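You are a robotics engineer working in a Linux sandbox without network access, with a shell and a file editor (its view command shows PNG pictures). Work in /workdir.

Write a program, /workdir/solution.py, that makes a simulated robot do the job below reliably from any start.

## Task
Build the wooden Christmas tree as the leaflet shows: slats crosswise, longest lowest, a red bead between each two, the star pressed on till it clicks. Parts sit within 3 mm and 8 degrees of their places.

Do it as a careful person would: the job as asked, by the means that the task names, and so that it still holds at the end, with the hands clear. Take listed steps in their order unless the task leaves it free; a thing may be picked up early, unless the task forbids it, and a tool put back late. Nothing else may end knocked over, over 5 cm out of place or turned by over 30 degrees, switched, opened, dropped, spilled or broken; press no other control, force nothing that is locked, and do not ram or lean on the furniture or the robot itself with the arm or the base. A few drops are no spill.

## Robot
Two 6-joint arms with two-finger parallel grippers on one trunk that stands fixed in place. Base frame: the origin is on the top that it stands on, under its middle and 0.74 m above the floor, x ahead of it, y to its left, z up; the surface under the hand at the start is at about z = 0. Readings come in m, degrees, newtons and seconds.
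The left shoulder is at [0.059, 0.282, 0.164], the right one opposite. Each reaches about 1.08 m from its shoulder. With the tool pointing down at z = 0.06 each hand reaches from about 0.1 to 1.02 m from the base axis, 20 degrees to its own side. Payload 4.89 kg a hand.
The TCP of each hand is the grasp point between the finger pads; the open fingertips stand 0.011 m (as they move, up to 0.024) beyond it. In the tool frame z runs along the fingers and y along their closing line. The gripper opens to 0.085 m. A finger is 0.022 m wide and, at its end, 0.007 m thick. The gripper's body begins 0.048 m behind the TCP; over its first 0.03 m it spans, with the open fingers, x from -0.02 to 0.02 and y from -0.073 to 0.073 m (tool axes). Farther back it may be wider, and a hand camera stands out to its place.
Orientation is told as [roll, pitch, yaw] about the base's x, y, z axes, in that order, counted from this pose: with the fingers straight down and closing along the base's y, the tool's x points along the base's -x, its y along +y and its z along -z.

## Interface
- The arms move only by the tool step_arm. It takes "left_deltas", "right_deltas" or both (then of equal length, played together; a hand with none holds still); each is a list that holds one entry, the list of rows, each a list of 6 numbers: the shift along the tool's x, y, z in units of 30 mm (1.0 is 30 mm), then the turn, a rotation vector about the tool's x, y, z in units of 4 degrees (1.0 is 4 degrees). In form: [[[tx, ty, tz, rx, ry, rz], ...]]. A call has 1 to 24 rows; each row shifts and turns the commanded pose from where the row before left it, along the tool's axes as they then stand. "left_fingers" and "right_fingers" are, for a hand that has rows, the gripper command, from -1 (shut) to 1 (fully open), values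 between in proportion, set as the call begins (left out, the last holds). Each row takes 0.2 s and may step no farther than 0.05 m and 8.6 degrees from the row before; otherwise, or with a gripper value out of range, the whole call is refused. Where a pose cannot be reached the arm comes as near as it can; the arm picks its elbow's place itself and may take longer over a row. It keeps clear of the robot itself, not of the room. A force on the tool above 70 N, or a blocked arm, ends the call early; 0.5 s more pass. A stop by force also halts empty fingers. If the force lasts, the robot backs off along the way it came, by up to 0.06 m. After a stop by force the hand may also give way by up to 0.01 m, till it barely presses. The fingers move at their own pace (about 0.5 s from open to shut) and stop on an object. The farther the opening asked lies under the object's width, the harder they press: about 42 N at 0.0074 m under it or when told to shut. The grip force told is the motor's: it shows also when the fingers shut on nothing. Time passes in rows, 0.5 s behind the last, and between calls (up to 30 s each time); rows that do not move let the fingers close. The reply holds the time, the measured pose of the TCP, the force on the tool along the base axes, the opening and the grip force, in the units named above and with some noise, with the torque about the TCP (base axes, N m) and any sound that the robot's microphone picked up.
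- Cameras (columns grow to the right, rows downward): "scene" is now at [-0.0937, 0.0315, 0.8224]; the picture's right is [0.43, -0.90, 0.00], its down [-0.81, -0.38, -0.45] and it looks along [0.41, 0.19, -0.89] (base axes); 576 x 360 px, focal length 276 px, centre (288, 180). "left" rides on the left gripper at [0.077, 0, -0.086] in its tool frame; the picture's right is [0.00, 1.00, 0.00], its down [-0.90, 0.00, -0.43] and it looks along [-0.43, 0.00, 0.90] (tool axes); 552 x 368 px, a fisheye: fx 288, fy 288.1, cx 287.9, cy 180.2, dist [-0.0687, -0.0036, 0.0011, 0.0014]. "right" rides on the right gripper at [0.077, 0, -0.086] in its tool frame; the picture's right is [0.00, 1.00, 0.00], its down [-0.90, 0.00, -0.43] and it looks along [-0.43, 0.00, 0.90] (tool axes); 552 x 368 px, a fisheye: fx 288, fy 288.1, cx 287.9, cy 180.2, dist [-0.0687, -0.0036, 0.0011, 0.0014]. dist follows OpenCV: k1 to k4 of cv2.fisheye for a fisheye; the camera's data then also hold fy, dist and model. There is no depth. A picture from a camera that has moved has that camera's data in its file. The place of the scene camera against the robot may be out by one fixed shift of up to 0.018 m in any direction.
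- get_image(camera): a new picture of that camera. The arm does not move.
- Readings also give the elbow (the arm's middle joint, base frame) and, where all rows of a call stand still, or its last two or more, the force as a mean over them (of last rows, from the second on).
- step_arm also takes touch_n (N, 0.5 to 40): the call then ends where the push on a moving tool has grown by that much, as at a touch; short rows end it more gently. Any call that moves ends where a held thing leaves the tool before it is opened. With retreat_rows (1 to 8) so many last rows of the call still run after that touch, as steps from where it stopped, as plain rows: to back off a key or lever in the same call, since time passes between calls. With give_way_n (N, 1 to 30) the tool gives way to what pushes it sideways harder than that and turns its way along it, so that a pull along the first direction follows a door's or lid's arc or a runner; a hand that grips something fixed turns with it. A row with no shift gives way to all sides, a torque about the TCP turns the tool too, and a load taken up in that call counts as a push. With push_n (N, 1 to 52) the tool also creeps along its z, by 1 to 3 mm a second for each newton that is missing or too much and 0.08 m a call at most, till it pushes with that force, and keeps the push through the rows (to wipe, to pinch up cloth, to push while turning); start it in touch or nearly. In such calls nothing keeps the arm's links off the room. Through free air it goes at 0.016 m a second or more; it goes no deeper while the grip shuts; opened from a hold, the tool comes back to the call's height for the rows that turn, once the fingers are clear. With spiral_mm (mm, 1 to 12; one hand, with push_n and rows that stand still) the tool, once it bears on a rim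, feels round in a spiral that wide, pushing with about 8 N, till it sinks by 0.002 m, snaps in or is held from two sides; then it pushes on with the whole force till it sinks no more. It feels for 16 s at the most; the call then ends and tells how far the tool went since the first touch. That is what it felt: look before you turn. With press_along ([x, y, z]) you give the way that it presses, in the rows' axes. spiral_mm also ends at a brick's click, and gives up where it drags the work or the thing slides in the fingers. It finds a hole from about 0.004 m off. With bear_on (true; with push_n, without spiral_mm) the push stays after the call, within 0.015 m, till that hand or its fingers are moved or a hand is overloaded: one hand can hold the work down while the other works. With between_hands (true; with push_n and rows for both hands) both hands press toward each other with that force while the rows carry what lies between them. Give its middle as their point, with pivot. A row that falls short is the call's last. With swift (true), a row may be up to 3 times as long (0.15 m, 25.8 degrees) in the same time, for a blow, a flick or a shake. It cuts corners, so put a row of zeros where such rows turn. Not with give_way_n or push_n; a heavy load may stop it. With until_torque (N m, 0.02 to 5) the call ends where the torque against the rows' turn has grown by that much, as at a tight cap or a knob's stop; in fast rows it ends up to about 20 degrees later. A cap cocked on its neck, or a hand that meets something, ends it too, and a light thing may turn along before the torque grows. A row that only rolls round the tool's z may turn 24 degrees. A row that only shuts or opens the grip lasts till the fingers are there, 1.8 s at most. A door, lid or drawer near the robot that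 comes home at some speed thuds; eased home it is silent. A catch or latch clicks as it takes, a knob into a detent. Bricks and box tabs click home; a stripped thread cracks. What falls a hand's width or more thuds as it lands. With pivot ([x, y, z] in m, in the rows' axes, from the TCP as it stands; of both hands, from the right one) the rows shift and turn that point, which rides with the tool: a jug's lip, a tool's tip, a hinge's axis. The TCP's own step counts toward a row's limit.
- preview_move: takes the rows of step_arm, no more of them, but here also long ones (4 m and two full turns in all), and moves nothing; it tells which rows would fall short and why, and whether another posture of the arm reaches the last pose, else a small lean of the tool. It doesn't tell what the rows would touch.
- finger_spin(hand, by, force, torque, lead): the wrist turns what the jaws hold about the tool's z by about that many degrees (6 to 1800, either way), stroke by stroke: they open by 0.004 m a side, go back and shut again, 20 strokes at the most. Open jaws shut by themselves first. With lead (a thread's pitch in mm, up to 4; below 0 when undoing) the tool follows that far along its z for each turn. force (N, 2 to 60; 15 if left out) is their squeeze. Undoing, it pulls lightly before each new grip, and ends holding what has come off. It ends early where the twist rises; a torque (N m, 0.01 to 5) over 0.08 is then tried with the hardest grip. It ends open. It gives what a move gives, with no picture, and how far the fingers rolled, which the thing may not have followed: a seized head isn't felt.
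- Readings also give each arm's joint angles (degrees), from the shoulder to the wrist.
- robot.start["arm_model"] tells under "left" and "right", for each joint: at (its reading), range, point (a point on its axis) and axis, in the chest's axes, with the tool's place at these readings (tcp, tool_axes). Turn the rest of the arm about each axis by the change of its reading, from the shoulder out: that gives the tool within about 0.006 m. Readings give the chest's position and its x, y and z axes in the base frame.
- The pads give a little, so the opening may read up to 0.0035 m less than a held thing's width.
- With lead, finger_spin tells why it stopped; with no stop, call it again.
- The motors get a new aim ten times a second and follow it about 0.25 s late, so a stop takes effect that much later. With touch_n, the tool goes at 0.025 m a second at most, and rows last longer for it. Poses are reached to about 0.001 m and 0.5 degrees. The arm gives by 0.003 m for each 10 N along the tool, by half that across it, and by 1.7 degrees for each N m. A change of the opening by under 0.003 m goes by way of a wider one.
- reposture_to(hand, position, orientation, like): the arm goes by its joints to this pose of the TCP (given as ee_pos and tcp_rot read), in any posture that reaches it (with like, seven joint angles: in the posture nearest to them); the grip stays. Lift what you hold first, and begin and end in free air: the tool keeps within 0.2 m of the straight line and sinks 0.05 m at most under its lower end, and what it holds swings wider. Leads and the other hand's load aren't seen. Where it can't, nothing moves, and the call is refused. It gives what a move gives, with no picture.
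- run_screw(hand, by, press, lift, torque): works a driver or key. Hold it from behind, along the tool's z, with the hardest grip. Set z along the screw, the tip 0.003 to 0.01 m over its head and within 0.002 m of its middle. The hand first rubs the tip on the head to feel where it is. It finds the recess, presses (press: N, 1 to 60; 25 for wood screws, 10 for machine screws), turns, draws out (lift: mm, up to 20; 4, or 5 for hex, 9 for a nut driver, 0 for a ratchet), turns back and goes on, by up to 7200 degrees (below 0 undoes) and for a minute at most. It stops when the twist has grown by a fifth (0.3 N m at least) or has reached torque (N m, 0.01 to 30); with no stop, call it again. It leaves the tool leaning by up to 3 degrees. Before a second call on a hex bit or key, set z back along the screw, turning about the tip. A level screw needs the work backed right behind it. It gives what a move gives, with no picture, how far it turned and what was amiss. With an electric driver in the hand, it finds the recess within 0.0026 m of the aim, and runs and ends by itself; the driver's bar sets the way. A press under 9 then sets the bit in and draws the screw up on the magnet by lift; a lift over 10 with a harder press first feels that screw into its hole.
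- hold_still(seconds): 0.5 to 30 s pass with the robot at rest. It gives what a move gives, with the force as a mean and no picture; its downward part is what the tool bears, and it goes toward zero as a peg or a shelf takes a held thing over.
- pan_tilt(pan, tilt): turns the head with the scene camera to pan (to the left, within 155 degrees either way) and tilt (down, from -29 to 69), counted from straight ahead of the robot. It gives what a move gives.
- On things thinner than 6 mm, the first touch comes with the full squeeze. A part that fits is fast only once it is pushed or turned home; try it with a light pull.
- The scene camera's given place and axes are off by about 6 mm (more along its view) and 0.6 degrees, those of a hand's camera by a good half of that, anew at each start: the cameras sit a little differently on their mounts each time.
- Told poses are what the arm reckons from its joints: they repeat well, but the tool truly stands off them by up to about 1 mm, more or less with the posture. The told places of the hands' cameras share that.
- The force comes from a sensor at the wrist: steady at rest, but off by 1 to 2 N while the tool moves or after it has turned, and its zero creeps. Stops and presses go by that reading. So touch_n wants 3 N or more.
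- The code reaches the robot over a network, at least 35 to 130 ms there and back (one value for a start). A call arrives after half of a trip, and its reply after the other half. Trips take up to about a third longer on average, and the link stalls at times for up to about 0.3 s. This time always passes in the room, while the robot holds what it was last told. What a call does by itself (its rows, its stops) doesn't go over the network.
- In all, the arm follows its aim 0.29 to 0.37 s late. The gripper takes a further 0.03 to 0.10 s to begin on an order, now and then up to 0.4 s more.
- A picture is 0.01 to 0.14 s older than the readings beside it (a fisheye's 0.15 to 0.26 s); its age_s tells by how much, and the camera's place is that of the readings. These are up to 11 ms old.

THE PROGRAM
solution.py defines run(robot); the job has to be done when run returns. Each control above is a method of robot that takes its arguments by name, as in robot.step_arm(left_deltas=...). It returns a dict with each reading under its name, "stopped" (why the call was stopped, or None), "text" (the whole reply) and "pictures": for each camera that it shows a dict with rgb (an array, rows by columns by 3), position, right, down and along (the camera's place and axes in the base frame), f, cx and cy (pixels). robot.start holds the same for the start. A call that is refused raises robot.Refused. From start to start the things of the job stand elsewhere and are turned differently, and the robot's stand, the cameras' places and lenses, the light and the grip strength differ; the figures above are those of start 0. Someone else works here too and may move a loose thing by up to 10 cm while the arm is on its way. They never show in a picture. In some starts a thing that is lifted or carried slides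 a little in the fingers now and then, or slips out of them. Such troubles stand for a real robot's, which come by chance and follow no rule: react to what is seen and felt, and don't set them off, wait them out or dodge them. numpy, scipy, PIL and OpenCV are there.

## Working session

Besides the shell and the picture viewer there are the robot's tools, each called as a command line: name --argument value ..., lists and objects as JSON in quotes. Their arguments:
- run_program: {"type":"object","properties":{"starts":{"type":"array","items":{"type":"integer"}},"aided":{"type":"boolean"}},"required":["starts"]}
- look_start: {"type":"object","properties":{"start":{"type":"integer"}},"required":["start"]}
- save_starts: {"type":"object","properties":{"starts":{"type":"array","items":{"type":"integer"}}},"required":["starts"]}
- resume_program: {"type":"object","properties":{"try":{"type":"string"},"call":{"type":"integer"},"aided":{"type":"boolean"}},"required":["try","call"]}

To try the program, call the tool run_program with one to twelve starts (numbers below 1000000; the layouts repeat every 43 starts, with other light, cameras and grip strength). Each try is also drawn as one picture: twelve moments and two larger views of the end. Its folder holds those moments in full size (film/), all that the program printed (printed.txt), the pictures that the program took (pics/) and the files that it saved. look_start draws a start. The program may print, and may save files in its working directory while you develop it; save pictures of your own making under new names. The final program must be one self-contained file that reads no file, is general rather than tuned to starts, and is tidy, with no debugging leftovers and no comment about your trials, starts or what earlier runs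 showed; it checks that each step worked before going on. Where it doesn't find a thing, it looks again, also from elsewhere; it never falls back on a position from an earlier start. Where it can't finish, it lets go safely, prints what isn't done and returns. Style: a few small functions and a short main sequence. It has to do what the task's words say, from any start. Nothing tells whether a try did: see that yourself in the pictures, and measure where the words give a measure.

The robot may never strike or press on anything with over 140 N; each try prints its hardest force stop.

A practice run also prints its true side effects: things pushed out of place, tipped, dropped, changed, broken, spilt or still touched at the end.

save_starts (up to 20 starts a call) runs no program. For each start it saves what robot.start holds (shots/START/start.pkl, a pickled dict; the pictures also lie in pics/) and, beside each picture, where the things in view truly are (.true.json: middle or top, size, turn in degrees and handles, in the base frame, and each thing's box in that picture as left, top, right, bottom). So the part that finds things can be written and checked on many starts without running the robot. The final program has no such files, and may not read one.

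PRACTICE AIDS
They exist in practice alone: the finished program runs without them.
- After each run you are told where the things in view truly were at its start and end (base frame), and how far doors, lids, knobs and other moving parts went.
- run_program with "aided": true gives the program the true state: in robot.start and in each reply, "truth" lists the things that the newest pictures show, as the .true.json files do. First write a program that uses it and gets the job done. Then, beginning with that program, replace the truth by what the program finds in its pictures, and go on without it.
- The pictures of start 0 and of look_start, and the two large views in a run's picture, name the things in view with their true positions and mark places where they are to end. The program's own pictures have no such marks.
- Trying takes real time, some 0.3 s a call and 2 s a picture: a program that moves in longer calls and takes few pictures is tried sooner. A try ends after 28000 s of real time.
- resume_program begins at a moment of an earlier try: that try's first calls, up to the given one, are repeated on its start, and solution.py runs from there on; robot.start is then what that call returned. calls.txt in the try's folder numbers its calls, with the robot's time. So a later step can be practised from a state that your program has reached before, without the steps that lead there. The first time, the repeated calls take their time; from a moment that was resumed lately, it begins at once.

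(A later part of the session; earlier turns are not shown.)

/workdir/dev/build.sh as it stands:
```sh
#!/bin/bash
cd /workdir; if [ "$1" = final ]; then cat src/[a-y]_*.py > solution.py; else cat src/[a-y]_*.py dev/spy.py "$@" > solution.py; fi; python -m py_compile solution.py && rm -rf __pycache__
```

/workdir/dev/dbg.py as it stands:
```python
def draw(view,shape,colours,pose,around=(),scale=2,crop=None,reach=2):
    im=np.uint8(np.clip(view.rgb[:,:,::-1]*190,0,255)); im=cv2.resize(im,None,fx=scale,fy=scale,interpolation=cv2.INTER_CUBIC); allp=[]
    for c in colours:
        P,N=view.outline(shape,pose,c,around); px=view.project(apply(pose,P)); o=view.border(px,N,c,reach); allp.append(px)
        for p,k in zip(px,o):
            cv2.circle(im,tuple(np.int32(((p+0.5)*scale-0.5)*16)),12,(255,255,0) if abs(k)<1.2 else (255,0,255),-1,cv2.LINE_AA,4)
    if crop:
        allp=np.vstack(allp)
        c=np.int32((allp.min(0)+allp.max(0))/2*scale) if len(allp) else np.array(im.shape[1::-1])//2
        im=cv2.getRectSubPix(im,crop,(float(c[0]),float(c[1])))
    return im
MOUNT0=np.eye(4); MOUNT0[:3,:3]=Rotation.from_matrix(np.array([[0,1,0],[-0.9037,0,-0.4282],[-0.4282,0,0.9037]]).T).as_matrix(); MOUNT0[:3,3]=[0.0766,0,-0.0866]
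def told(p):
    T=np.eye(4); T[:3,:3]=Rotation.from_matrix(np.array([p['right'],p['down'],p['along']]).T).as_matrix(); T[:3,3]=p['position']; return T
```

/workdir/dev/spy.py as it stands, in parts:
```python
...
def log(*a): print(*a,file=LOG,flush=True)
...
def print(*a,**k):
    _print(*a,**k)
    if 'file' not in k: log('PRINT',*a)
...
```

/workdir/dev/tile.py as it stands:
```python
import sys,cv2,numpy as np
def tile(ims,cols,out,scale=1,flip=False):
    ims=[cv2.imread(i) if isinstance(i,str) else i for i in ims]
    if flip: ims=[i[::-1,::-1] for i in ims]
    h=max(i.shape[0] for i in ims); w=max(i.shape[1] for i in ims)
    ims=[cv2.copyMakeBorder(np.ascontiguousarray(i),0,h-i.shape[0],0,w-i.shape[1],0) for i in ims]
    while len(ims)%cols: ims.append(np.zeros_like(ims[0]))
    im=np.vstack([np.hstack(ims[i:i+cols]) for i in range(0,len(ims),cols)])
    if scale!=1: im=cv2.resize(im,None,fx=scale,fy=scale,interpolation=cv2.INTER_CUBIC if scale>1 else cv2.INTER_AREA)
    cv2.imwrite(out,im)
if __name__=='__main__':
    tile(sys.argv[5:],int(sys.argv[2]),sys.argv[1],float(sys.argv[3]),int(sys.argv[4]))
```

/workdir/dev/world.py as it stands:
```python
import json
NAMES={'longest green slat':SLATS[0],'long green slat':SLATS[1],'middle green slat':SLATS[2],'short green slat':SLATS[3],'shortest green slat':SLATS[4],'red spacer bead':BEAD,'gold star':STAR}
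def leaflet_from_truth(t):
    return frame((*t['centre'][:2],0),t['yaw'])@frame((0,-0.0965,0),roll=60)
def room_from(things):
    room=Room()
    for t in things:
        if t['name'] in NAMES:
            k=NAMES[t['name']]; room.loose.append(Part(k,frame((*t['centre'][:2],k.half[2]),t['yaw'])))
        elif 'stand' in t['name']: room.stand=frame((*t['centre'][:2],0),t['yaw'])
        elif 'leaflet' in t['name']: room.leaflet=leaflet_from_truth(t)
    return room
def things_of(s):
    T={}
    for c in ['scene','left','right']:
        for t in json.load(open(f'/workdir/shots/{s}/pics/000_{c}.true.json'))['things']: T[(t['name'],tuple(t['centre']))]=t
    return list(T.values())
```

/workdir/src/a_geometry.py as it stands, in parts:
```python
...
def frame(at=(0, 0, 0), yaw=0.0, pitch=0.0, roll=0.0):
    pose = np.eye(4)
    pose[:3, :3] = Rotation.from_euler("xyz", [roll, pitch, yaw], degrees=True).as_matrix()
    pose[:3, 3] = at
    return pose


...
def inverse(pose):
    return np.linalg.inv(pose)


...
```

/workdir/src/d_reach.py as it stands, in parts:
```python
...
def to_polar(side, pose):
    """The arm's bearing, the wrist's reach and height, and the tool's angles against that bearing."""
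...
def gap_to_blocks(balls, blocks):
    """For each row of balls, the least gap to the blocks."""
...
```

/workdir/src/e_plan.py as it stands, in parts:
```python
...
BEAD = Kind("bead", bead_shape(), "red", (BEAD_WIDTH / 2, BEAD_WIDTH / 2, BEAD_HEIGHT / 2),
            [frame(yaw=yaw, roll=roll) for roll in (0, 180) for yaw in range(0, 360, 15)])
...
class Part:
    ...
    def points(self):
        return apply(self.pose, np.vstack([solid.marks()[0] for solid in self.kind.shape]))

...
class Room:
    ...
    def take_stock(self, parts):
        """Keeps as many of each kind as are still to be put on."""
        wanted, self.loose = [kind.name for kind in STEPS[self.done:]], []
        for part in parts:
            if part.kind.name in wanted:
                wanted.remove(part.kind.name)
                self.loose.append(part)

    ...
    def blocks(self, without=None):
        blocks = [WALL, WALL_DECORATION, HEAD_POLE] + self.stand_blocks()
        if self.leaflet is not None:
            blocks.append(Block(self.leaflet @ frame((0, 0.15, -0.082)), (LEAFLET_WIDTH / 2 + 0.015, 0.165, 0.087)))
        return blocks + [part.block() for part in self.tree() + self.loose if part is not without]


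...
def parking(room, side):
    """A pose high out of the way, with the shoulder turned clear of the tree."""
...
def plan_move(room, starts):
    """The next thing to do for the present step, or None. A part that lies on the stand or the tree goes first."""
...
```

```bash
cd /workdir && cat dev/t4.py dev/t5.py; cat > dev/s7.py <<'E'
from load import *
rng=np.random.default_rng(int(sys.argv[1])); res=collections.Counter()
for s in range(int(sys.argv[1]),20,2):
  for step in (1,3,5,7):
    room=room_from(things_of(s)); room.done=step; room.take_stock([p for p in room.loose if p.kind is not BEAD])
    room.stand=room.stand@frame(yaw=90*rng.integers(2))
    while True:
        r=0.075*np.sqrt(rng.uniform(0.16,1)); a=rng.uniform(0,360); side=rng.random()<0.3
        p=Part(BEAD,room.stand@frame(yaw=a)@frame((r,0,0.0445+(0.0165 if side else 0.0105)),rng.uniform(0,180),roll=90*side))
        pts=np.pad(p.points(),((0,0),(0,1)))[None]
        if gap_to_blocks(pts,room.blocks())[0]>0: break
    room.loose.append(p); t0=time.time(); pl=plan_move(room,{k:parking(room,k) for k in (-1,1)})
    loc=(inverse(room.stand)@p.pose)[:2,3]*1000
    k='none' if pl is None else 'relay' if pl.spots else 'direct'; res[k]+=1
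    print(s,step,'side' if side else 'up',loc.round(),k,pl and to_polar(pl.side,pl.grip.pose)[3:].round(),'%.0fs'%(time.time()-t0),flush=True)
print(res)
E
(OMP_NUM_THREADS=1 python dev/s7.py 0 > /tmp/o0 & OMP_NUM_THREADS=1 python dev/s7.py 1 > /tmp/o1; wait); cat /tmp/o0 /tmp/o1 | grep -v direct
```

```text
import sys,pickle,time; sys.path.insert(0,'/workdir/dev')
exec(open('/workdir/dev/load.py').read())
def synth(s):
    room=room_from(things_of(s%20))
    if s<20: return room
    rng=np.random.default_rng(s); base=np.array([0.06,0.42])
    def jit(p,a,b): return frame(p[:3,3]+np.r_[rng.normal(0,a,2),0],yaw_of(p)+rng.normal(0,b))
    for k in range(100):
        st=jit(room.stand,0.025,45)
        if np.linalg.norm(st[:2,3]-base)>0.21 and min(gap_to_blocks(placed(p.balls(),p.pose[None]),[Block(st,(0,0,0.04),0.085)])[0] for p in room.loose)>0.02: room.stand=st; break
    for p in room.loose*2:
        for k in range(30):
            q=jit(p.pose,0.018,12); b=placed(p.balls(),q[None])
            if gap_to_blocks(b,room.blocks(p))[0]>0.02 and np.linalg.norm(q[:2,3]-base)>0.135 and gap_to_blocks(b,[Block(frame((*base,0)),(0,0,1),0.1)])[0]>0: p.pose=q; break
    return room
def step_once(room,step):
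    starts={k:parking(room,k) for k in(1,-1)}; pre=''
    for k in range(4):
        plan=plan_move(room,starts)
        if not plan: break
        h=inverse(plan.part.pose)@plan.grip.pose; tilt=round(-to_polar(1,plan.grip.pose)[4])
        if plan.spots: pre+='%s%d>'%('lr'[plan.side<0],tilt); plan.part.pose=plan.spots[0]; continue
        room.add(Handling(room,plan.side,plan.part,plan.grip.opening).seat_from(plan.ready,inverse(h),step,0)); room.loose.remove(plan.part)
        return pre+'%s%d/%d'%('LR'[plan.side<0],tilt,round(1000*np.hypot(*h[:2,3])))
    ps=[p for p in room.loose if p.kind is STEPS[step]]; room.done+=1
    if ps: room.loose.remove(ps[0]); return pre+'***%s%d st%s'%(ps[0].pose[:2,3],yaw_of(ps[0].pose),room.stand[:2,3])
    return '?'
if __name__=='__main__':
  for s in map(int,sys.argv[1:]):
    room=synth(s); t=time.time()
    print(s,' '.join('%-8s'%step_once(room,step) for step in range(10)),'%.1fs'%(time.time()-t),flush=True)
exec(open('/workdir/dev/t4.py').read().split("if __name__")[0])
def scatter(s,step,fallen):
    room=synth(s%20); rng=np.random.default_rng(s)
    for k in range(step):
        p=[p for p in room.loose if p.kind is STEPS[k]][0]; room.loose.remove(p); room.add(room.seat(k))
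    p=[p for p in room.loose if p.kind is STEPS[step]]
    for q in p[1:]: room.loose.remove(q)
    p=p[0]; R=rests(p.kind,fallen)
    while True:
        xy=room.stand[:2,3]+rng.normal(0,0.15,2); p.pose=shifted(R[rng.integers(len(R))],(*xy,0)); b=placed(p.balls(),p.pose[None])
        if 0<xy[0]<0.68 and gap_to_blocks(b,room.blocks(p)+[Block(frame((0.06,y,0)),(0,0,1),0.09) for y in(-0.42,0.42)])[0]>0: return room,p
if __name__=='__main__':
  step,fallen=int(sys.argv[1]),int(sys.argv[2])
  for s in range(int(sys.argv[3]),int(sys.argv[4])):
    room,p=scatter(s,step,fallen); t=time.time(); d=apart(p.pose,room.stand); xy=p.pose[:2,3].copy()
    print(s,xy,'d%.3f'%d,step_once(room,step),'%.1fs'%(time.time()-t),flush=True)
0 3 side [ 29. -67.] relay [124. -45.   0.] 9s
0 7 up [-38. -51.] none None 0s
2 3 up [35. 39.] relay [-76.  72.  -0.] 1s
2 5 up [ 43. -36.] relay [-13.  84.  -0.] 0s
2 7 up [-26.  54.] none None 0s
4 3 side [ 16. -68.] relay [77. 55.  0.] 0s
4 5 up [29. 40.] relay [-38.  84.   0.] 0s
4 7 up [42. 14.] none None 0s
6 5 up [ 52. -15.] none None 0s
6 7 up [62. -2.] none None 0s
8 1 up [-56. -10.] none None 0s
8 7 up [61. 11.] none None 0s
10 1 up [-19.  29.] relay [ 66. -30.   0.] 0s
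10 5 up [-9. 37.] none None 0s
12 3 up [69. 19.] none None 0s
12 5 up [-14. -45.] relay [-18.  84.   0.] 0s
12 7 up [66. 26.] none None 0s
14 7 up [ 62. -16.] none None 0s
16 3 up [-33.  25.] none None 0s
16 5 up [-42.  -7.] none None 0s
16 7 side [-67. -32.] none None 0s
18 3 up [-38. -20.] none None 0s
18 5 side [ -2. -57.] relay [-24.  72.  -0.] 0s
18 7 up [-70.  12.] none None 0s
1 5 up [-65. -16.] none None 0s
1 7 up [-3. 43.] none None 0s
3 1 up [ 72. -18.] none None 0s
3 3 up [25. 40.] none None 0s
3 7 up [-32.  -6.] none None 0s
5 3 up [-57.  -4.] none None 0s
5 7 up [37. 21.] none None 0s
7 3 side [ 34. -56.] relay [12. 55. -0.] 0s
7 5 up [-63.  33.] none None 0s
7 7 up [ 56. -31.] relay [-29.  72.  -0.] 0s
9 1 side [  5. -45.] relay [-32.  55.   0.] 0s
9 3 side [ 16. -31.] none None 0s
9 5 up [28. 58.] none None 5s
11 3 up [-2. 35.] none None 0s
11 5 up [-45.  25.] none None 0s
13 5 up [29. 32.] none None 0s
13 7 up [  6. -48.] none None 0s
15 5 up [52. -8.] none None 0s
17 3 up [-38.  35.] none None 0s
19 1 up [-41.  47.] relay [ 97. -20.   0.] 1s
19 3 up [-38.  40.] relay [62. 84.  0.] 0s
19 5 up [-45.  39.] none None 0s
```

```bash
cd /workdir && dev/build.sh dev/drop.py && cat > dev/why.sh <<'E'
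#!/bin/bash
# usage: why.sh run-prefix
for d in /workdir/runs/$1_start*; do echo "=== $(basename $d) $(grep -E '^  #[0-9]+ [0-9]+s' $d/log.txt | tail -1 | awk '{print $1,$2}')  drops $(grep -c '^DROP' $d/log.txt) slips $(grep -c 'slipped' $d/log.txt)"; grep -E "^PRINT" $d/log.txt | grep -v slipped | cut -c7-110 | uniq -c; done
E
chmod +x dev/why.sh
```

```text
(no output)
```

run_program --starts '[0,3,7,8,9,10,13,15,17,19]' --aided true

```text
start 0: the program ran to its end; ended at 1426 s after 470 calls; force stops 0; side effects: none; picture: runs/013_start0/film.png
truly, at the start (base frame, m): log tree stand middle [0.129, 0.213, 0.114], turned 176.0 degrees; longest green slat middle [0.391, 0.533, 0.007], turned -101.0 degrees; red spacer bead middle [0.274, 0.226, 0.011], turned -11.0 degrees; long green slat middle [0.194, 0.46, 0.007], turned -62.0 degrees; red spacer bead middle [0.287, 0.141, 0.011], turned -88.0 degrees; middle green slat middle [0.313, 0.454, 0.007], turned -90.0 degrees; red spacer bead middle [0.347, 0.15, 0.011], turned -91.0 degrees; short green slat middle [0.402, 0.04, 0.007], turned -85.0 degrees; red spacer bead middle [0.296, 0.04, 0.011], turned 139.0 degrees; shortest green slat middle [0.403, -0.094, 0.007], turned -153.0 degrees; gold star middle [0.301, -0.126, 0.04], turned -78.0 degrees; slat tree leaflet middle [0.591, 0.551, 0.133], turned -92.0 degrees
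truly, at the end (base frame, m): log tree stand middle [0.131, 0.209, 0.114], turned 175.0 degrees; longest green slat middle [0.131, 0.209, 0.073], turned -5.0 degrees; red spacer bead middle [0.153, 0.241, 0.059], turned 20.0 degrees; long green slat middle [0.131, 0.209, 0.106], turned -99.0 degrees; middle green slat middle [0.131, 0.209, 0.14], turned 176.0 degrees; short green slat middle [0.131, 0.209, 0.174], turned 84.0 degrees; shortest green slat middle [0.403, -0.094, 0.007], turned -153.0 degrees; gold star middle [0.301, -0.126, 0.04], turned -78.0 degrees
Setback: the bead slipped out of the fingers.
Setback: the long slat slipped out of the fingers.
Setback: the middle slat slipped out of the fingers.
Setback: the bead slipped out of the fingers.
Setback: the short slat slipped out of the fingers.
Setback: the bead slipped out of the fingers.
Setback: the bead is out of reach.
Setback: the bead is out of reach.
Setback: the bead is out of reach.
Setback: the bead is out of reach.
Setback: the bead is out of reach.
Setback: the bead is out of reach.
Not on the tree: bead, shortest slat, star.

start 3: the program ran to its end; ended at 1460 s after 461 calls; force stops 0; side effects: none; picture: runs/013_start3/film.png
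truly, at the start (base frame, m): log tree stand middle [0.396, 0.156, 0.114], turned -102.0 degrees; longest green slat middle [0.467, 0.406, 0.007], turned -94.0 degrees; red spacer bead middle [0.289, -0.013, 0.011], turned -72.0 degrees; long green slat middle [0.178, 0.343, 0.007], turned 92.0 degrees; red spacer bead middle [0.414, -0.031, 0.011], turned -95.0 degrees; middle green slat middle [0.35, 0.404, 0.007], turned 72.0 degrees; red spacer bead middle [0.358, -0.009, 0.011], turned -88.0 degrees; short green slat middle [0.517, -0.031, 0.007], turned 103.0 degrees; red spacer bead middle [0.352, -0.067, 0.011], turned -100.0 degrees; shortest green slat middle [0.338, -0.261, 0.007], turned 177.0 degrees; gold star middle [0.254, -0.188, 0.04], turned -136.0 degrees; slat tree leaflet middle [0.619, 0.385, 0.133], turned -94.0 degrees
truly, at the end (base frame, m): log tree stand middle [0.396, 0.155, 0.114], turned -102.0 degrees; longest green slat middle [0.396, 0.156, 0.074], turned 168.0 degrees; red spacer bead middle [0.278, -0.003, 0.015], turned -146.0 degrees; long green slat middle [0.445, 0.139, 0.083], turned 75.0 degrees; red spacer bead middle [0.414, -0.031, 0.011], turned -95.0 degrees; middle green slat middle [0.35, 0.404, 0.007], turned 72.0 degrees; red spacer bead middle [0.358, -0.009, 0.011], turned -88.0 degrees; short green slat middle [0.517, -0.031, 0.007], turned 103.0 degrees; red spacer bead middle [0.396, 0.155, 0.091], turned -96.0 degrees; shortest green slat middle [0.338, -0.261, 0.007], turned 177.0 degrees; gold star middle [0.254, -0.188, 0.04], turned -136.0 degrees
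Setback: the bead is not where it was.
Setback: the bead slipped out of the fingers.
Setback: the long slat slipped out of the fingers.
Setback: the long slat is not where it was.
Setback: the long slat is not where it was.
Setback: the long slat is not where it was.
Setback: the long slat is not where it was.
Setback: the long slat is not where it was.
Not on the tree: long slat, bead, middle slat, bead, short slat, bead, shortest slat, star.

start 7: the program ran to its end; ended at 1313 s after 506 calls; force stops 0; side effects: none; picture: runs/013_start7/film.png
truly, at the start (base frame, m): log tree stand middle [0.26, 0.157, 0.114], turned -87.0 degrees; longest green slat middle [0.424, 0.434, 0.007], turned -92.0 degrees; red spacer bead middle [0.299, 0.012, 0.011], turned -54.0 degrees; long green slat middle [0.243, 0.394, 0.007], turned 75.0 degrees; red spacer bead middle [0.199, -0.072, 0.011], turned 57.0 degrees; middle green slat middle [0.351, 0.364, 0.007], turned -98.0 degrees; red spacer bead middle [0.375, 0.005, 0.011], turned -84.0 degrees; short green slat middle [0.575, 0.013, 0.007], turned -57.0 degrees; red spacer bead middle [0.265, -0.06, 0.011], turned -65.0 degrees; shortest green slat middle [0.454, -0.125, 0.007], turned -106.0 degrees; gold star middle [0.349, -0.157, 0.04], turned -107.0 degrees; slat tree leaflet middle [0.594, 0.417, 0.133], turned -92.0 degrees
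truly, at the end (base frame, m): log tree stand middle [0.26, 0.156, 0.114], turned -87.0 degrees; longest green slat middle [0.26, 0.156, 0.073], turned -88.0 degrees; long green slat middle [0.26, 0.156, 0.106], turned 2.0 degrees; red spacer bead middle [0.259, 0.156, 0.157], turned -8.0 degrees; middle green slat middle [0.26, 0.156, 0.14], turned 92.0 degrees; short green slat middle [0.26, 0.156, 0.174], turned 2.0 degrees; shortest green slat middle [0.26, 0.156, 0.208], turned -87.0 degrees; gold star middle [0.26, 0.156, 0.256], turned -88.0 degrees
Setback: the longest slat slipped out of the fingers.
Setback: the bead slipped out of the fingers.
Setback: the long slat slipped out of the fingers.
Setback: the bead slipped out of the fingers.
Setback: the bead slipped out of the fingers.
Setback: the bead slipped out of the fingers.
Setback: the star slipped out of the fingers.
Setback: the star does not sit in the fingers as it should.
The tree is built and the star has clicked on.

start 8: the program ran to its end; ended at 1061 s after 398 calls; force stops 0; side effects: none; picture: runs/013_start8/film.png
truly, at the start (base frame, m): log tree stand middle [0.338, 0.075, 0.114], turned -91.0 degrees; longest green slat middle [0.394, 0.306, 0.007], turned -89.0 degrees; red spacer bead middle [0.177, -0.028, 0.011], turned 98.0 degrees; long green slat middle [0.111, 0.251, 0.007], turned -69.0 degrees; red spacer bead middle [0.137, -0.094, 0.011], turned -80.0 degrees; middle green slat middle [0.253, 0.298, 0.007], turned 61.0 degrees; red spacer bead middle [0.285, -0.054, 0.011], turned -127.0 degrees; short green slat middle [0.507, -0.033, 0.007], turned -65.0 degrees; red spacer bead middle [0.358, -0.094, 0.011], turned -167.0 degrees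; shortest green slat middle [0.477, -0.186, 0.007], turned -69.0 degrees; gold star middle [0.148, -0.167, 0.04], turned -94.0 degrees; slat tree leaflet middle [0.562, 0.266, 0.133], turned -93.0 degrees
truly, at the end (base frame, m): log tree stand middle [0.335, 0.074, 0.114], turned -91.0 degrees; longest green slat middle [0.335, 0.074, 0.073], turned -1.0 degrees; long green slat middle [0.335, 0.074, 0.106], turned 87.0 degrees; red spacer bead middle [0.335, 0.074, 0.123], turned 23.0 degrees; middle green slat middle [0.335, 0.075, 0.14], turned -2.0 degrees; short green slat middle [0.335, 0.075, 0.174], turned -91.0 degrees; red spacer bead middle [0.335, 0.075, 0.191], turned -99.0 degrees; shortest green slat middle [0.335, 0.075, 0.208], turned -1.0 degrees; gold star middle [0.335, 0.074, 0.256], turned -3.0 degrees
Setback: the longest slat slipped out of the fingers.
Setback: the bead slipped out of the fingers.
Setback: the bead slipped out of the fingers.
Setback: the star slipped out of the fingers.
The tree is built and the star has clicked on.

start 9: the program ran to its end; ended at 1827 s after 629 calls; force stops 0; side effects: none; picture: runs/013_start9/film.png
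truly, at the start (base frame, m): log tree stand middle [0.387, 0.12, 0.114], turned -4.0 degrees; longest green slat middle [0.451, 0.385, 0.007], turned -94.0 degrees; red spacer bead middle [0.233, 0.014, 0.011], turned -67.0 degrees; long green slat middle [0.204, 0.283, 0.007], turned -75.0 degrees; red spacer bead middle [0.228, -0.097, 0.011], turned 30.0 degrees; middle green slat middle [0.35, 0.346, 0.007], turned -82.0 degrees; red spacer bead middle [0.376, -0.003, 0.011], turned -82.0 degrees; short green slat middle [0.458, -0.077, 0.007], turned -88.0 degrees; red spacer bead middle [0.32, -0.025, 0.011], turned -21.0 degrees; shortest green slat middle [0.55, -0.196, 0.007], turned -53.0 degrees; gold star middle [0.331, -0.218, 0.04], turned -58.0 degrees; slat tree leaflet middle [0.637, 0.365, 0.133], turned -89.0 degrees
truly, at the end (base frame, m): log tree stand middle [0.385, 0.119, 0.114], turned -15.0 degrees; longest green slat middle [0.384, 0.119, 0.073], turned -106.0 degrees; red spacer bead middle [0.384, 0.12, 0.157], turned -112.0 degrees; long green slat middle [0.384, 0.119, 0.106], turned 166.0 degrees; middle green slat middle [0.385, 0.119, 0.14], turned -105.0 degrees; red spacer bead middle [0.359, -0.015, 0.011], turned -93.0 degrees; short green slat middle [0.355, -0.013, 0.039], turned -153.0 degrees; shortest green slat middle [0.55, -0.196, 0.007], turned -53.0 degrees; gold star middle [0.331, -0.218, 0.04], turned -58.0 degrees
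Setback: the longest slat slipped out of the fingers.
Setback: the middle slat slipped out of the fingers.
Setback: the bead slipped out of the fingers.
Setback: the short slat slipped out of the fingers.
Setback: the short slat is not where it was.
Setback: the short slat is not where it was.
Setback: the short slat is not where it was.
Setback: the short slat is not where it was.
Setback: the short slat is not where it was.
Setback: the short slat is not where it was.
Not on the tree: short slat, bead, shortest slat, star.

start 10: the program ran to its end; ended at 1615 s after 589 calls; force stops 0; side effects: none; picture: runs/013_start10/film.png
truly, at the start (base frame, m): log tree stand middle [0.313, 0.128, 0.114], turned 106.0 degrees; longest green slat middle [0.436, 0.4, 0.007], turned -96.0 degrees; red spacer bead middle [0.159, 0.058, 0.011], turned -88.0 degrees; long green slat middle [0.228, 0.381, 0.007], turned -103.0 degrees; red spacer bead middle [0.302, -0.085, 0.011], turned -92.0 degrees; middle green slat middle [0.325, 0.448, 0.007], turned -86.0 degrees; red spacer bead middle [0.475, 0.017, 0.011], turned -78.0 degrees; short green slat middle [0.588, 0.041, 0.007], turned -71.0 degrees; red spacer bead middle [0.395, -0.023, 0.011], turned -115.0 degrees; shortest green slat middle [0.56, -0.112, 0.007], turned 121.0 degrees; gold star middle [0.314, -0.168, 0.04], turned -91.0 degrees; slat tree leaflet middle [0.637, 0.381, 0.133], turned -87.0 degrees
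truly, at the end (base frame, m): log tree stand middle [0.31, 0.125, 0.114], turned 106.0 degrees; longest green slat middle [0.31, 0.125, 0.073], turned -164.0 degrees; red spacer bead middle [0.31, 0.124, 0.123], turned -109.0 degrees; long green slat middle [0.31, 0.125, 0.106], turned -74.0 degrees; middle green slat middle [0.31, 0.125, 0.14], turned 17.0 degrees; red spacer bead middle [0.31, 0.125, 0.089], turned -109.0 degrees; short green slat middle [0.31, 0.125, 0.174], turned -74.0 degrees; shortest green slat middle [0.311, 0.125, 0.208], turned -164.0 degrees; gold star middle [0.424, -0.063, 0.011], turned 53.0 degrees
Setback: the bead slipped out of the fingers.
Setback: the right arm was stopped on its way.
Setback: the bead slipped out of the fingers.
Setback: the middle slat slipped out of the fingers.
Setback: the bead slipped out of the fingers.
Setback: the bead slipped out of the fingers.
Setback: the star slipped out of the fingers.
Setback: the star is not where it was.
Setback: the star is not where it was.
Setback: the star is not where it was.
Setback: the star is not where it was.
Setback: the star is not where it was.
Setback: the star is not where it was.
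Not on the tree: star.

start 13: the program ran to its end; ended at 514 s after 191 calls; force stops 0; side effects: none; picture: runs/013_start13/film.png
truly, at the start (base frame, m): log tree stand middle [0.278, 0.271, 0.114], turned 119.0 degrees; longest green slat middle [0.446, 0.457, 0.007], turned -88.0 degrees; red spacer bead middle [0.197, 0.116, 0.011], turned 152.0 degrees; long green slat middle [0.271, 0.503, 0.007], turned -96.0 degrees; red spacer bead middle [0.259, 0.059, 0.011], turned -91.0 degrees; middle green slat middle [0.37, 0.545, 0.007], turned 80.0 degrees; red spacer bead middle [0.353, 0.089, 0.011], turned -89.0 degrees; short green slat middle [0.566, 0.108, 0.007], turned -72.0 degrees; red spacer bead middle [0.341, 0.0, 0.011], turned -29.0 degrees; shortest green slat middle [0.455, -0.184, 0.007], turned -116.0 degrees; gold star middle [0.422, -0.039, 0.04], turned -92.0 degrees; slat tree leaflet middle [0.636, 0.454, 0.133], turned -95.0 degrees
truly, at the end (base frame, m): log tree stand middle [0.278, 0.271, 0.114], turned 119.0 degrees; longest green slat middle [0.554, 0.548, 0.007], turned -109.0 degrees; red spacer bead middle [0.197, 0.116, 0.011], turned 152.0 degrees; long green slat middle [0.271, 0.503, 0.007], turned -96.0 degrees; red spacer bead middle [0.259, 0.059, 0.011], turned -91.0 degrees; middle green slat middle [0.37, 0.545, 0.007], turned 80.0 degrees; red spacer bead middle [0.353, 0.089, 0.011], turned -89.0 degrees; short green slat middle [0.566, 0.108, 0.007], turned -72.0 degrees; red spacer bead middle [0.341, 0.0, 0.011], turned -29.0 degrees; shortest green slat middle [0.455, -0.184, 0.007], turned -116.0 degrees; gold star middle [0.422, -0.039, 0.04], turned -92.0 degrees
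Setback: the longest slat slipped out of the fingers.
Setback: the longest slat slipped out of the fingers.
Setback: the longest slat slipped out of the fingers.
Setback: the longest slat slipped out of the fingers.
Setback: the longest slat slipped out of the fingers.
Setback: the fingers did not close on the longest slat.
Setback: the longest slat slipped out of the fingers.
Not on the tree: longest slat, bead, long slat, bead, middle slat, bead, short slat, bead, shortest slat, star.

start 15: the program ran to its end; ended at 1078 s after 431 calls; force stops 0; side effects: none; picture: runs/013_start15/film.png
truly, at the start (base frame, m): log tree stand middle [0.255, 0.168, 0.114], turned 163.0 degrees; longest green slat middle [0.44, 0.512, 0.007], turned 90.0 degrees; red spacer bead middle [0.294, -0.021, 0.011], turned -66.0 degrees; long green slat middle [0.24, 0.416, 0.007], turned -74.0 degrees; red spacer bead middle [0.205, -0.072, 0.011], turned -121.0 degrees; middle green slat middle [0.338, 0.409, 0.007], turned -91.0 degrees; red spacer bead middle [0.385, -0.032, 0.011], turned -80.0 degrees; short green slat middle [0.548, 0.012, 0.007], turned -82.0 degrees; red spacer bead middle [0.475, -0.041, 0.011], turned 134.0 degrees; shortest green slat middle [0.538, -0.251, 0.007], turned -131.0 degrees; gold star middle [0.288, -0.193, 0.04], turned -77.0 degrees; slat tree leaflet middle [0.614, 0.472, 0.133], turned -88.0 degrees
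truly, at the end (base frame, m): log tree stand middle [0.253, 0.167, 0.114], turned 164.0 degrees; longest green slat middle [0.253, 0.166, 0.073], turned 74.0 degrees; long green slat middle [0.252, 0.167, 0.106], turned -15.0 degrees; middle green slat middle [0.252, 0.166, 0.14], turned -106.0 degrees; short green slat middle [0.252, 0.167, 0.174], turned 165.0 degrees; shortest green slat middle [0.253, 0.166, 0.208], turned -106.0 degrees; gold star middle [0.253, 0.167, 0.256], turned -106.0 degrees
Setback: the bead slipped out of the fingers.
Setback: the long slat slipped out of the fingers.
Setback: the bead slipped out of the fingers.
Setback: the bead slipped out of the fingers.
Setback: the short slat slipped out of the fingers.
Setback: the shortest slat slipped out of the fingers.
Setback: the star slipped out of the fingers.
The tree is built and the star has clicked on.

start 17: the program ran to its end; ended at 1303 s after 516 calls; force stops 0; side effects: none; picture: runs/013_start17/film.png
truly, at the start (base frame, m): log tree stand middle [0.398, 0.075, 0.114], turned 93.0 degrees; longest green slat middle [0.452, 0.333, 0.007], turned -91.0 degrees; red spacer bead middle [0.197, -0.051, 0.011], turned -96.0 degrees; long green slat middle [0.161, 0.269, 0.007], turned -127.0 degrees; red spacer bead middle [0.179, -0.131, 0.011], turned -91.0 degrees; middle green slat middle [0.318, 0.321, 0.007], turned 121.0 degrees; red spacer bead middle [0.26, -0.045, 0.011], turned -129.0 degrees; short green slat middle [0.579, -0.154, 0.007], turned -100.0 degrees; red spacer bead middle [0.344, -0.193, 0.011], turned -79.0 degrees; shortest green slat middle [0.551, -0.358, 0.007], turned 65.0 degrees; gold star middle [0.424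, -0.159, 0.04], turned -126.0 degrees; slat tree leaflet middle [0.613, 0.34, 0.133], turned -88.0 degrees
truly, at the end (base frame, m): log tree stand middle [0.396, 0.076, 0.114], turned 93.0 degrees; longest green slat middle [0.396, 0.076, 0.073], turned -177.0 degrees; long green slat middle [0.396, 0.076, 0.106], turned 96.0 degrees; middle green slat middle [0.396, 0.076, 0.14], turned 3.0 degrees; short green slat middle [0.396, 0.076, 0.174], turned -87.0 degrees; shortest green slat middle [0.396, 0.075, 0.208], turned 3.0 degrees; gold star middle [0.396, 0.076, 0.256], turned -177.0 degrees
Setback: the longest slat slipped out of the fingers.
Setback: the long slat slipped out of the fingers.
Setback: the bead slipped out of the fingers.
Setback: the middle slat slipped out of the fingers.
Setback: the bead slipped out of the fingers.
Setback: the star slipped out of the fingers.
Setback: the star does not sit in the fingers as it should.
The tree is built and the star has clicked on.

start 19: the program ran to its end; ended at 2465 s after 883 calls; force stops 0; side effects: none; picture: runs/013_start19/film.png
truly, at the start (base frame, m): log tree stand middle [0.389, 0.077, 0.114], turned -94.0 degrees; longest green slat middle [0.45, 0.333, 0.007], turned -88.0 degrees; red spacer bead middle [0.18, 0.055, 0.011], turned -37.0 degrees; long green slat middle [0.278, 0.384, 0.007], turned -82.0 degrees; red spacer bead middle [0.248, 0.002, 0.011], turned -115.0 degrees; middle green slat middle [0.377, 0.316, 0.007], turned 85.0 degrees; red spacer bead middle [0.361, -0.056, 0.011], turned -82.0 degrees; short green slat middle [0.466, -0.158, 0.007], turned -90.0 degrees; red spacer bead middle [0.407, -0.155, 0.011], turned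 64.0 degrees; shortest green slat middle [0.449, -0.313, 0.007], turned 167.0 degrees; gold star middle [0.218, -0.236, 0.04], turned -87.0 degrees; slat tree leaflet middle [0.596, 0.309, 0.133], turned -89.0 degrees
truly, at the end (base frame, m): log tree stand middle [0.385, 0.084, 0.114], turned -93.0 degrees; longest green slat middle [0.385, 0.084, 0.073], turned 0.0 degrees; red spacer bead middle [0.385, 0.084, 0.089], turned -56.0 degrees; long green slat middle [0.385, 0.084, 0.106], turned -91.0 degrees; red spacer bead middle [0.385, 0.084, 0.123], turned -116.0 degrees; middle green slat middle [0.385, 0.084, 0.14], turned -3.0 degrees; red spacer bead middle [0.385, 0.084, 0.191], turned -26.0 degrees; short green slat middle [0.385, 0.084, 0.174], turned -94.0 degrees; red spacer bead middle [0.385, 0.083, 0.157], turned 92.0 degrees; shortest green slat middle [0.385, 0.084, 0.208], turned 178.0 degrees; gold star middle [0.207, -0.24, 0.026], turned -131.0 degrees
Setback: the longest slat slipped out of the fingers.
Setback: the long slat slipped out of the fingers.
Setback: the bead slipped out of the fingers.
Setback: the middle slat slipped out of the fingers.
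Setback: the middle slat slipped out of the fingers.
Setback: the short slat slipped out of the fingers.
Setback: something was in the way to the bead.
Setback: the bead is not where it was.
Setback: the bead slipped out of the fingers.
Setback: the star slipped out of the fingers.
Setback: the star is not where it was.
Setback: the star is not where it was.
Setback: the star is not where it was.
Setback: the star is not where it was.
Setback: the star is not where it was.
Setback: the star is not where it was.
Not on the tree: star.
```

```bash
cd /workdir; for s in 3 9 10 19; do echo "=== $s"; grep -B7 -E "is not where it was" runs/013_start$s/log.txt | cut -c1-260 | tail -17; grep -E "^(SURVEY|TRUTH)" runs/013_start$s/log.txt | tail -2 | cut -c1-250; done
```

```text
=== 3
  #350 picture v111 sight_part
     FIT lying long slat [-1.   0.3  0.   0.   0.  -1.1] q0.49 ERR [-0.2 -2.8  2.7] yaw -0.5 tilt 0.0/4
     FIT lying short slat [-1.2  0.5  0.   0.   0.  -4.2] q0.27 ERR [-34.7 374.9  -0.5] yaw -27.2 tilt 0.0/0
     FIT lying middle slat [-2.6 -5.   0.   0.   0.  -4.3] q0.12 ERR [165.5 -78.8  -0.5] yaw 53.7 tilt 0.0/0
     FIT lying middle slat [ 2.6 -0.   0.   0.   0.  -0. ] q0.00 ERR [171.3 -42.7  -0.5] yaw -42.0 tilt 0.0/0
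     FIT lying short slat [-17.1  14.4   0.    0.    0.    1.6] q0.89 ERR [-268.9  383.6   -0.5] yaw 58.6 tilt 0.0/0
  #351 1086s r _step_arm n=8  p[424.8  55.6 209.7] r[  0 -20  75] F[0.  0.2 0.2] g46.8  
PRINT Setback: the long slat is not where it was.
--
  #404 picture v130 sight_part
     FIT lying long slat [-0.8  0.6  0.   0.   0.  -1. ] q0.49 ERR [-0.5 -2.9  2.7] yaw -0.5 tilt 0.0/4
     FIT lying short slat [ 0.7  1.2  0.   0.   0.  -4.2] q0.27 ERR [-35.  373.9  -0.5] yaw -27.2 tilt 0.0/0
     FIT lying middle slat [-4.8 -4.7  0.   0.   0.  -3.2] q0.12 ERR [166.7 -83.1  -0.5] yaw 59.8 tilt 0.0/0
     FIT lying middle slat [ 4.5  1.6  0.   0.   0.  -1.6] q0.00 ERR [172.1 -43.4  -0.5] yaw -43.6 tilt 0.0/0
     FIT lying short slat [-17.7  14.7   0.    0.    0.    2.7] q0.90 ERR [-268.4  383.1   -0.5] yaw 59.7 tilt 0.0/0
  #405 1269s r _step_arm n=8  p[425.1  56.3 209.8] r[  0 -20  76] F[-0.1  0.3 -0.4] g46.8  
PRINT Setback: the long slat is not where it was.
SURVEY 43s stand [395.7 154.6] 168 leaflet [517.9 378.7] bead [357. -10.  10.] 0; bead [277.  -4.  16.] 34 FALLEN; star [ 253. -189.   40.] 44; shortest slat [ 337. -261.    6.] 177; bead [414. -32.  10.] 0; middle slat [349. 402.   6.] 71; short sla
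TRUTH bead [278.  -3.  15.] y-146 t90; long slat [445. 139.  83.] y75 t4; bead [414. -31.  11.] y-95 t0; middle slat [350. 404.   7.] y72 t0; bead [358.  -9.  11.] y-88 t0; short slat [517. -31.   7.] y103 t0; shortest slat [ 338. -261.    7.] y177 t
=== 9
  #519 picture v162 sight_part
     FIT lying short slat [-0.  -0.  -1.2 -0.   1.1 -0. ] q0.70 ERR [ 0.1 -1.   1.1] yaw 0.1 tilt 89.2/90
  #520 1482s r _step_arm n=11 touch_n=6 p[310.2 -36.9  48.3] r[  0 -25  44] F[-0.3 -0.3  0.1] g29.9  
  #521 picture v163 sight_part
     FIT lying short slat [ 0.8  0.   0.1 -0.   0.1 -0. ] q0.39 ERR [ 0.7 -0.6  1.1] yaw -0.0 tilt 89.2/90
     FIT lying shortest slat [-11.   -6.5   0.    0.    0.    0.4] q0.44 ERR [-94.7 253.7  -0.5] yaw 63.4 tilt 0.0/0
  #522 1485s r _step_arm n=4  p[285.6 -60.4  86.2] r[  0 -25  44] F[-0.1  0.2 -0.8] g29.9  
PRINT Setback: the short slat is not where it was.
--
  #575 1657s r _step_arm n=5 fingers=-0.29 p[287.3 -61.  100.1] r[  0 -25  45] F[ 0.2  0.3 -0.1] g29.7  
  #576 picture v182 sight_part
     FIT lying short slat [ 1.2  0.  -0.7 -0.   0.7 -0. ] q0.72 ERR [0.8 0.1 0.5] yaw 0.2 tilt 89.3/90
  #577 1661s r _step_arm n=13 touch_n=6 p[311.9 -37.   47.4] r[  0 -25  45] F[-0.5  0.1 -0.2] g29.7  
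  #578 picture v183 sight_part
     FIT lying short slat [ 2.4  0.   0.1 -0.   0.1 -0. ] q0.30 ERR [2.9 1.3 0.5] yaw 0.1 tilt 89.3/90
  #579 1664s r _step_arm n=5  p[287.8 -60.3  99.8] r[  0 -25  44] F[ 0.   0.3 -0.7] g29.7  
PRINT Setback: the short slat is not where it was.
SURVEY 74s stand [384.3 119.1] 75 leaflet [538.4 362.6] star [ 330. -218.   40.] 121; shortest slat [ 549. -195.    6.] 127; bead [358. -15.  11.] 0; short slat [355. -13.  40.] 27 FALLEN
TRUTH bead [359. -15.  11.] y-93 t0; short slat [355. -13.  39.] y-153 t90; shortest slat [ 550. -196.    7.] y-53 t0; gold star [ 331. -218.   40.] y-58 t0
=== 10
SURVEY 8s stand [310.1 125.2] 16 leaflet [538.3 382.6] star [424. -63.  11.] -127 FALLEN
TRUTH gold star [424. -63.  11.] y53 t97
STEP 9 star left RELAY [490. -70.] open 70 polar [-41.3 698.7  83.1  -3.7  25.    0. ] grip [ 5.6 16.2 -6. ]
  #563 1532s l _step_arm n=24 fingers=0.65 p[435.3 184.6 348.8] r[  0  19 -28] F[0.  1.1 0. ] g70.3  
  #564 1537s l _step_arm n=22 fingers=0.65 p[ 455.6 -103.1  127.6] r[  0  25 -45] F[-0.5  0.7 -1.1] g70.3  
  #565 picture v162 sight_part
     FIT lying star [ 1.  -0.1 -0.5  0.   0.5 -0. ] q0.43 ERR [-0.5 -1.   0. ] yaw 0.1 tilt 84.0/97
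PRINT Setback: the star is not where it was.
--
SURVEY 8s stand [310.2 125.2] 16 leaflet [540.  374.1] star [424. -63.  11.] -127 FALLEN
TRUTH gold star [424. -63.  11.] y53 t97
STEP 9 star left RELAY [490. -70.] open 70 polar [-41.4 699.4  83.1  -3.6  25.    0. ] grip [ 5.6 16.2 -6. ]
  #584 1596s l _step_arm n=24 fingers=0.65 p[435.4 184.2 348.7] r[  0  19 -28] F[-0.4  1.  -0.5] g70.3  
  #585 1602s l _step_arm n=22 fingers=0.65 p[ 455.8 -103.3  126.9] r[  0  25 -45] F[ 0.4  0.2 -0.8] g70.3  
  #586 picture v169 sight_part
     FIT lying star [ 0.9 -0.  -0.3  0.   0.5 -0.1] q0.44 ERR [-0.3 -1.3  0. ] yaw 0.1 tilt 84.0/97
PRINT Setback: the star is not where it was.
SURVEY 8s stand [310.2 125.2] 16 leaflet [540.  374.1] star [424. -63.  11.] -127 FALLEN
TRUTH gold star [424. -63.  11.] y53 t97
=== 19
     FIT lying star [ 0.3 -1.6  0.8  2.5  0.1 -0.8] q0.76 ERR [ 1.1 -0.6  0.4] yaw -9.0 tilt 71.3/72
  #773 2118s r _step_arm n=23 touch_n=6 p[ 213.  -236.6   28.8] r[-5 56 43] F[-0.7  0.1  1.5] g34.3  {'hardest press of base, trunk or arm so far': '67 N', 'stops so far': 1}
  #774 picture v237 sight_part
     FIT lying star [ 0.3  0.4  0.8 -0.6 -0.   0.2] q0.49 ERR [1.4 0.3 0.4] yaw -8.4 tilt 71.3/72
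     FIT lying star [-0.1 -0.3  0.   0.   0.   1.6] q0.10 ERR [-2.8 -3.2 14. ] yaw 2.6 tilt 0.0/72
     FIT lying star [-0.1  0.1  1.4  0.   0.6 -0.1] q0.14 ERR [ -8.3   4.2 -15. ] yaw -72.4 tilt 84.0/72
  #775 2122s r _step_arm n=8  p[ 212.6 -236.6  138.1] r[-5 56 43] F[ 0.3  0.1 -0.4] g34.3  {'hardest press of base, trunk or arm so far': '67 N', 'stops so far': 1}
PRINT Setback: the star is not where it was.
--
     FIT lying star [ 0.4 -1.2  1.1  1.6  0.1 -0.5] q0.73 ERR [ 0.9 -0.1  0.2] yaw -10.5 tilt 71.1/72
  #830 2299s r _step_arm n=23 touch_n=6 p[ 211.5 -235.3   28.3] r[-6 56 42] F[-0.1  0.4  1.1] g34.0  {'hardest press of base, trunk or arm so far': '67 N', 'stops so far': 1}
  #831 picture v257 sight_part
     FIT lying star [ 0.3 -0.4  0.9  0.4  0.  -0.2] q0.51 ERR [1.8 0.4 0.2] yaw -11.0 tilt 71.1/72
     FIT lying star [-2.8  0.6  0.   0.   0.  -1. ] q0.10 ERR [-5.3 -4.7 14. ] yaw 0.0 tilt 0.0/72
     FIT lying star [-0.3 -0.  -0.1  0.   0.6 -0.1] q0.09 ERR [  3.  -15.4 -15. ] yaw 71.6 tilt 84.0/72
  #832 2302s r _step_arm n=8  p[ 212.  -235.3  138.9] r[-6 56 42] F[-0.7  0.5 -0.2] g34.0  {'hardest press of base, trunk or arm so far': '67 N', 'stops so far': 1}
PRINT Setback: the star is not where it was.
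SURVEY 70s stand [384.2  83.8] -2 leaflet [496.4 308.4] star [ 207. -240.   27.] 44 FALLEN
TRUTH gold star [ 207. -240.   26.] y-131 t72
```

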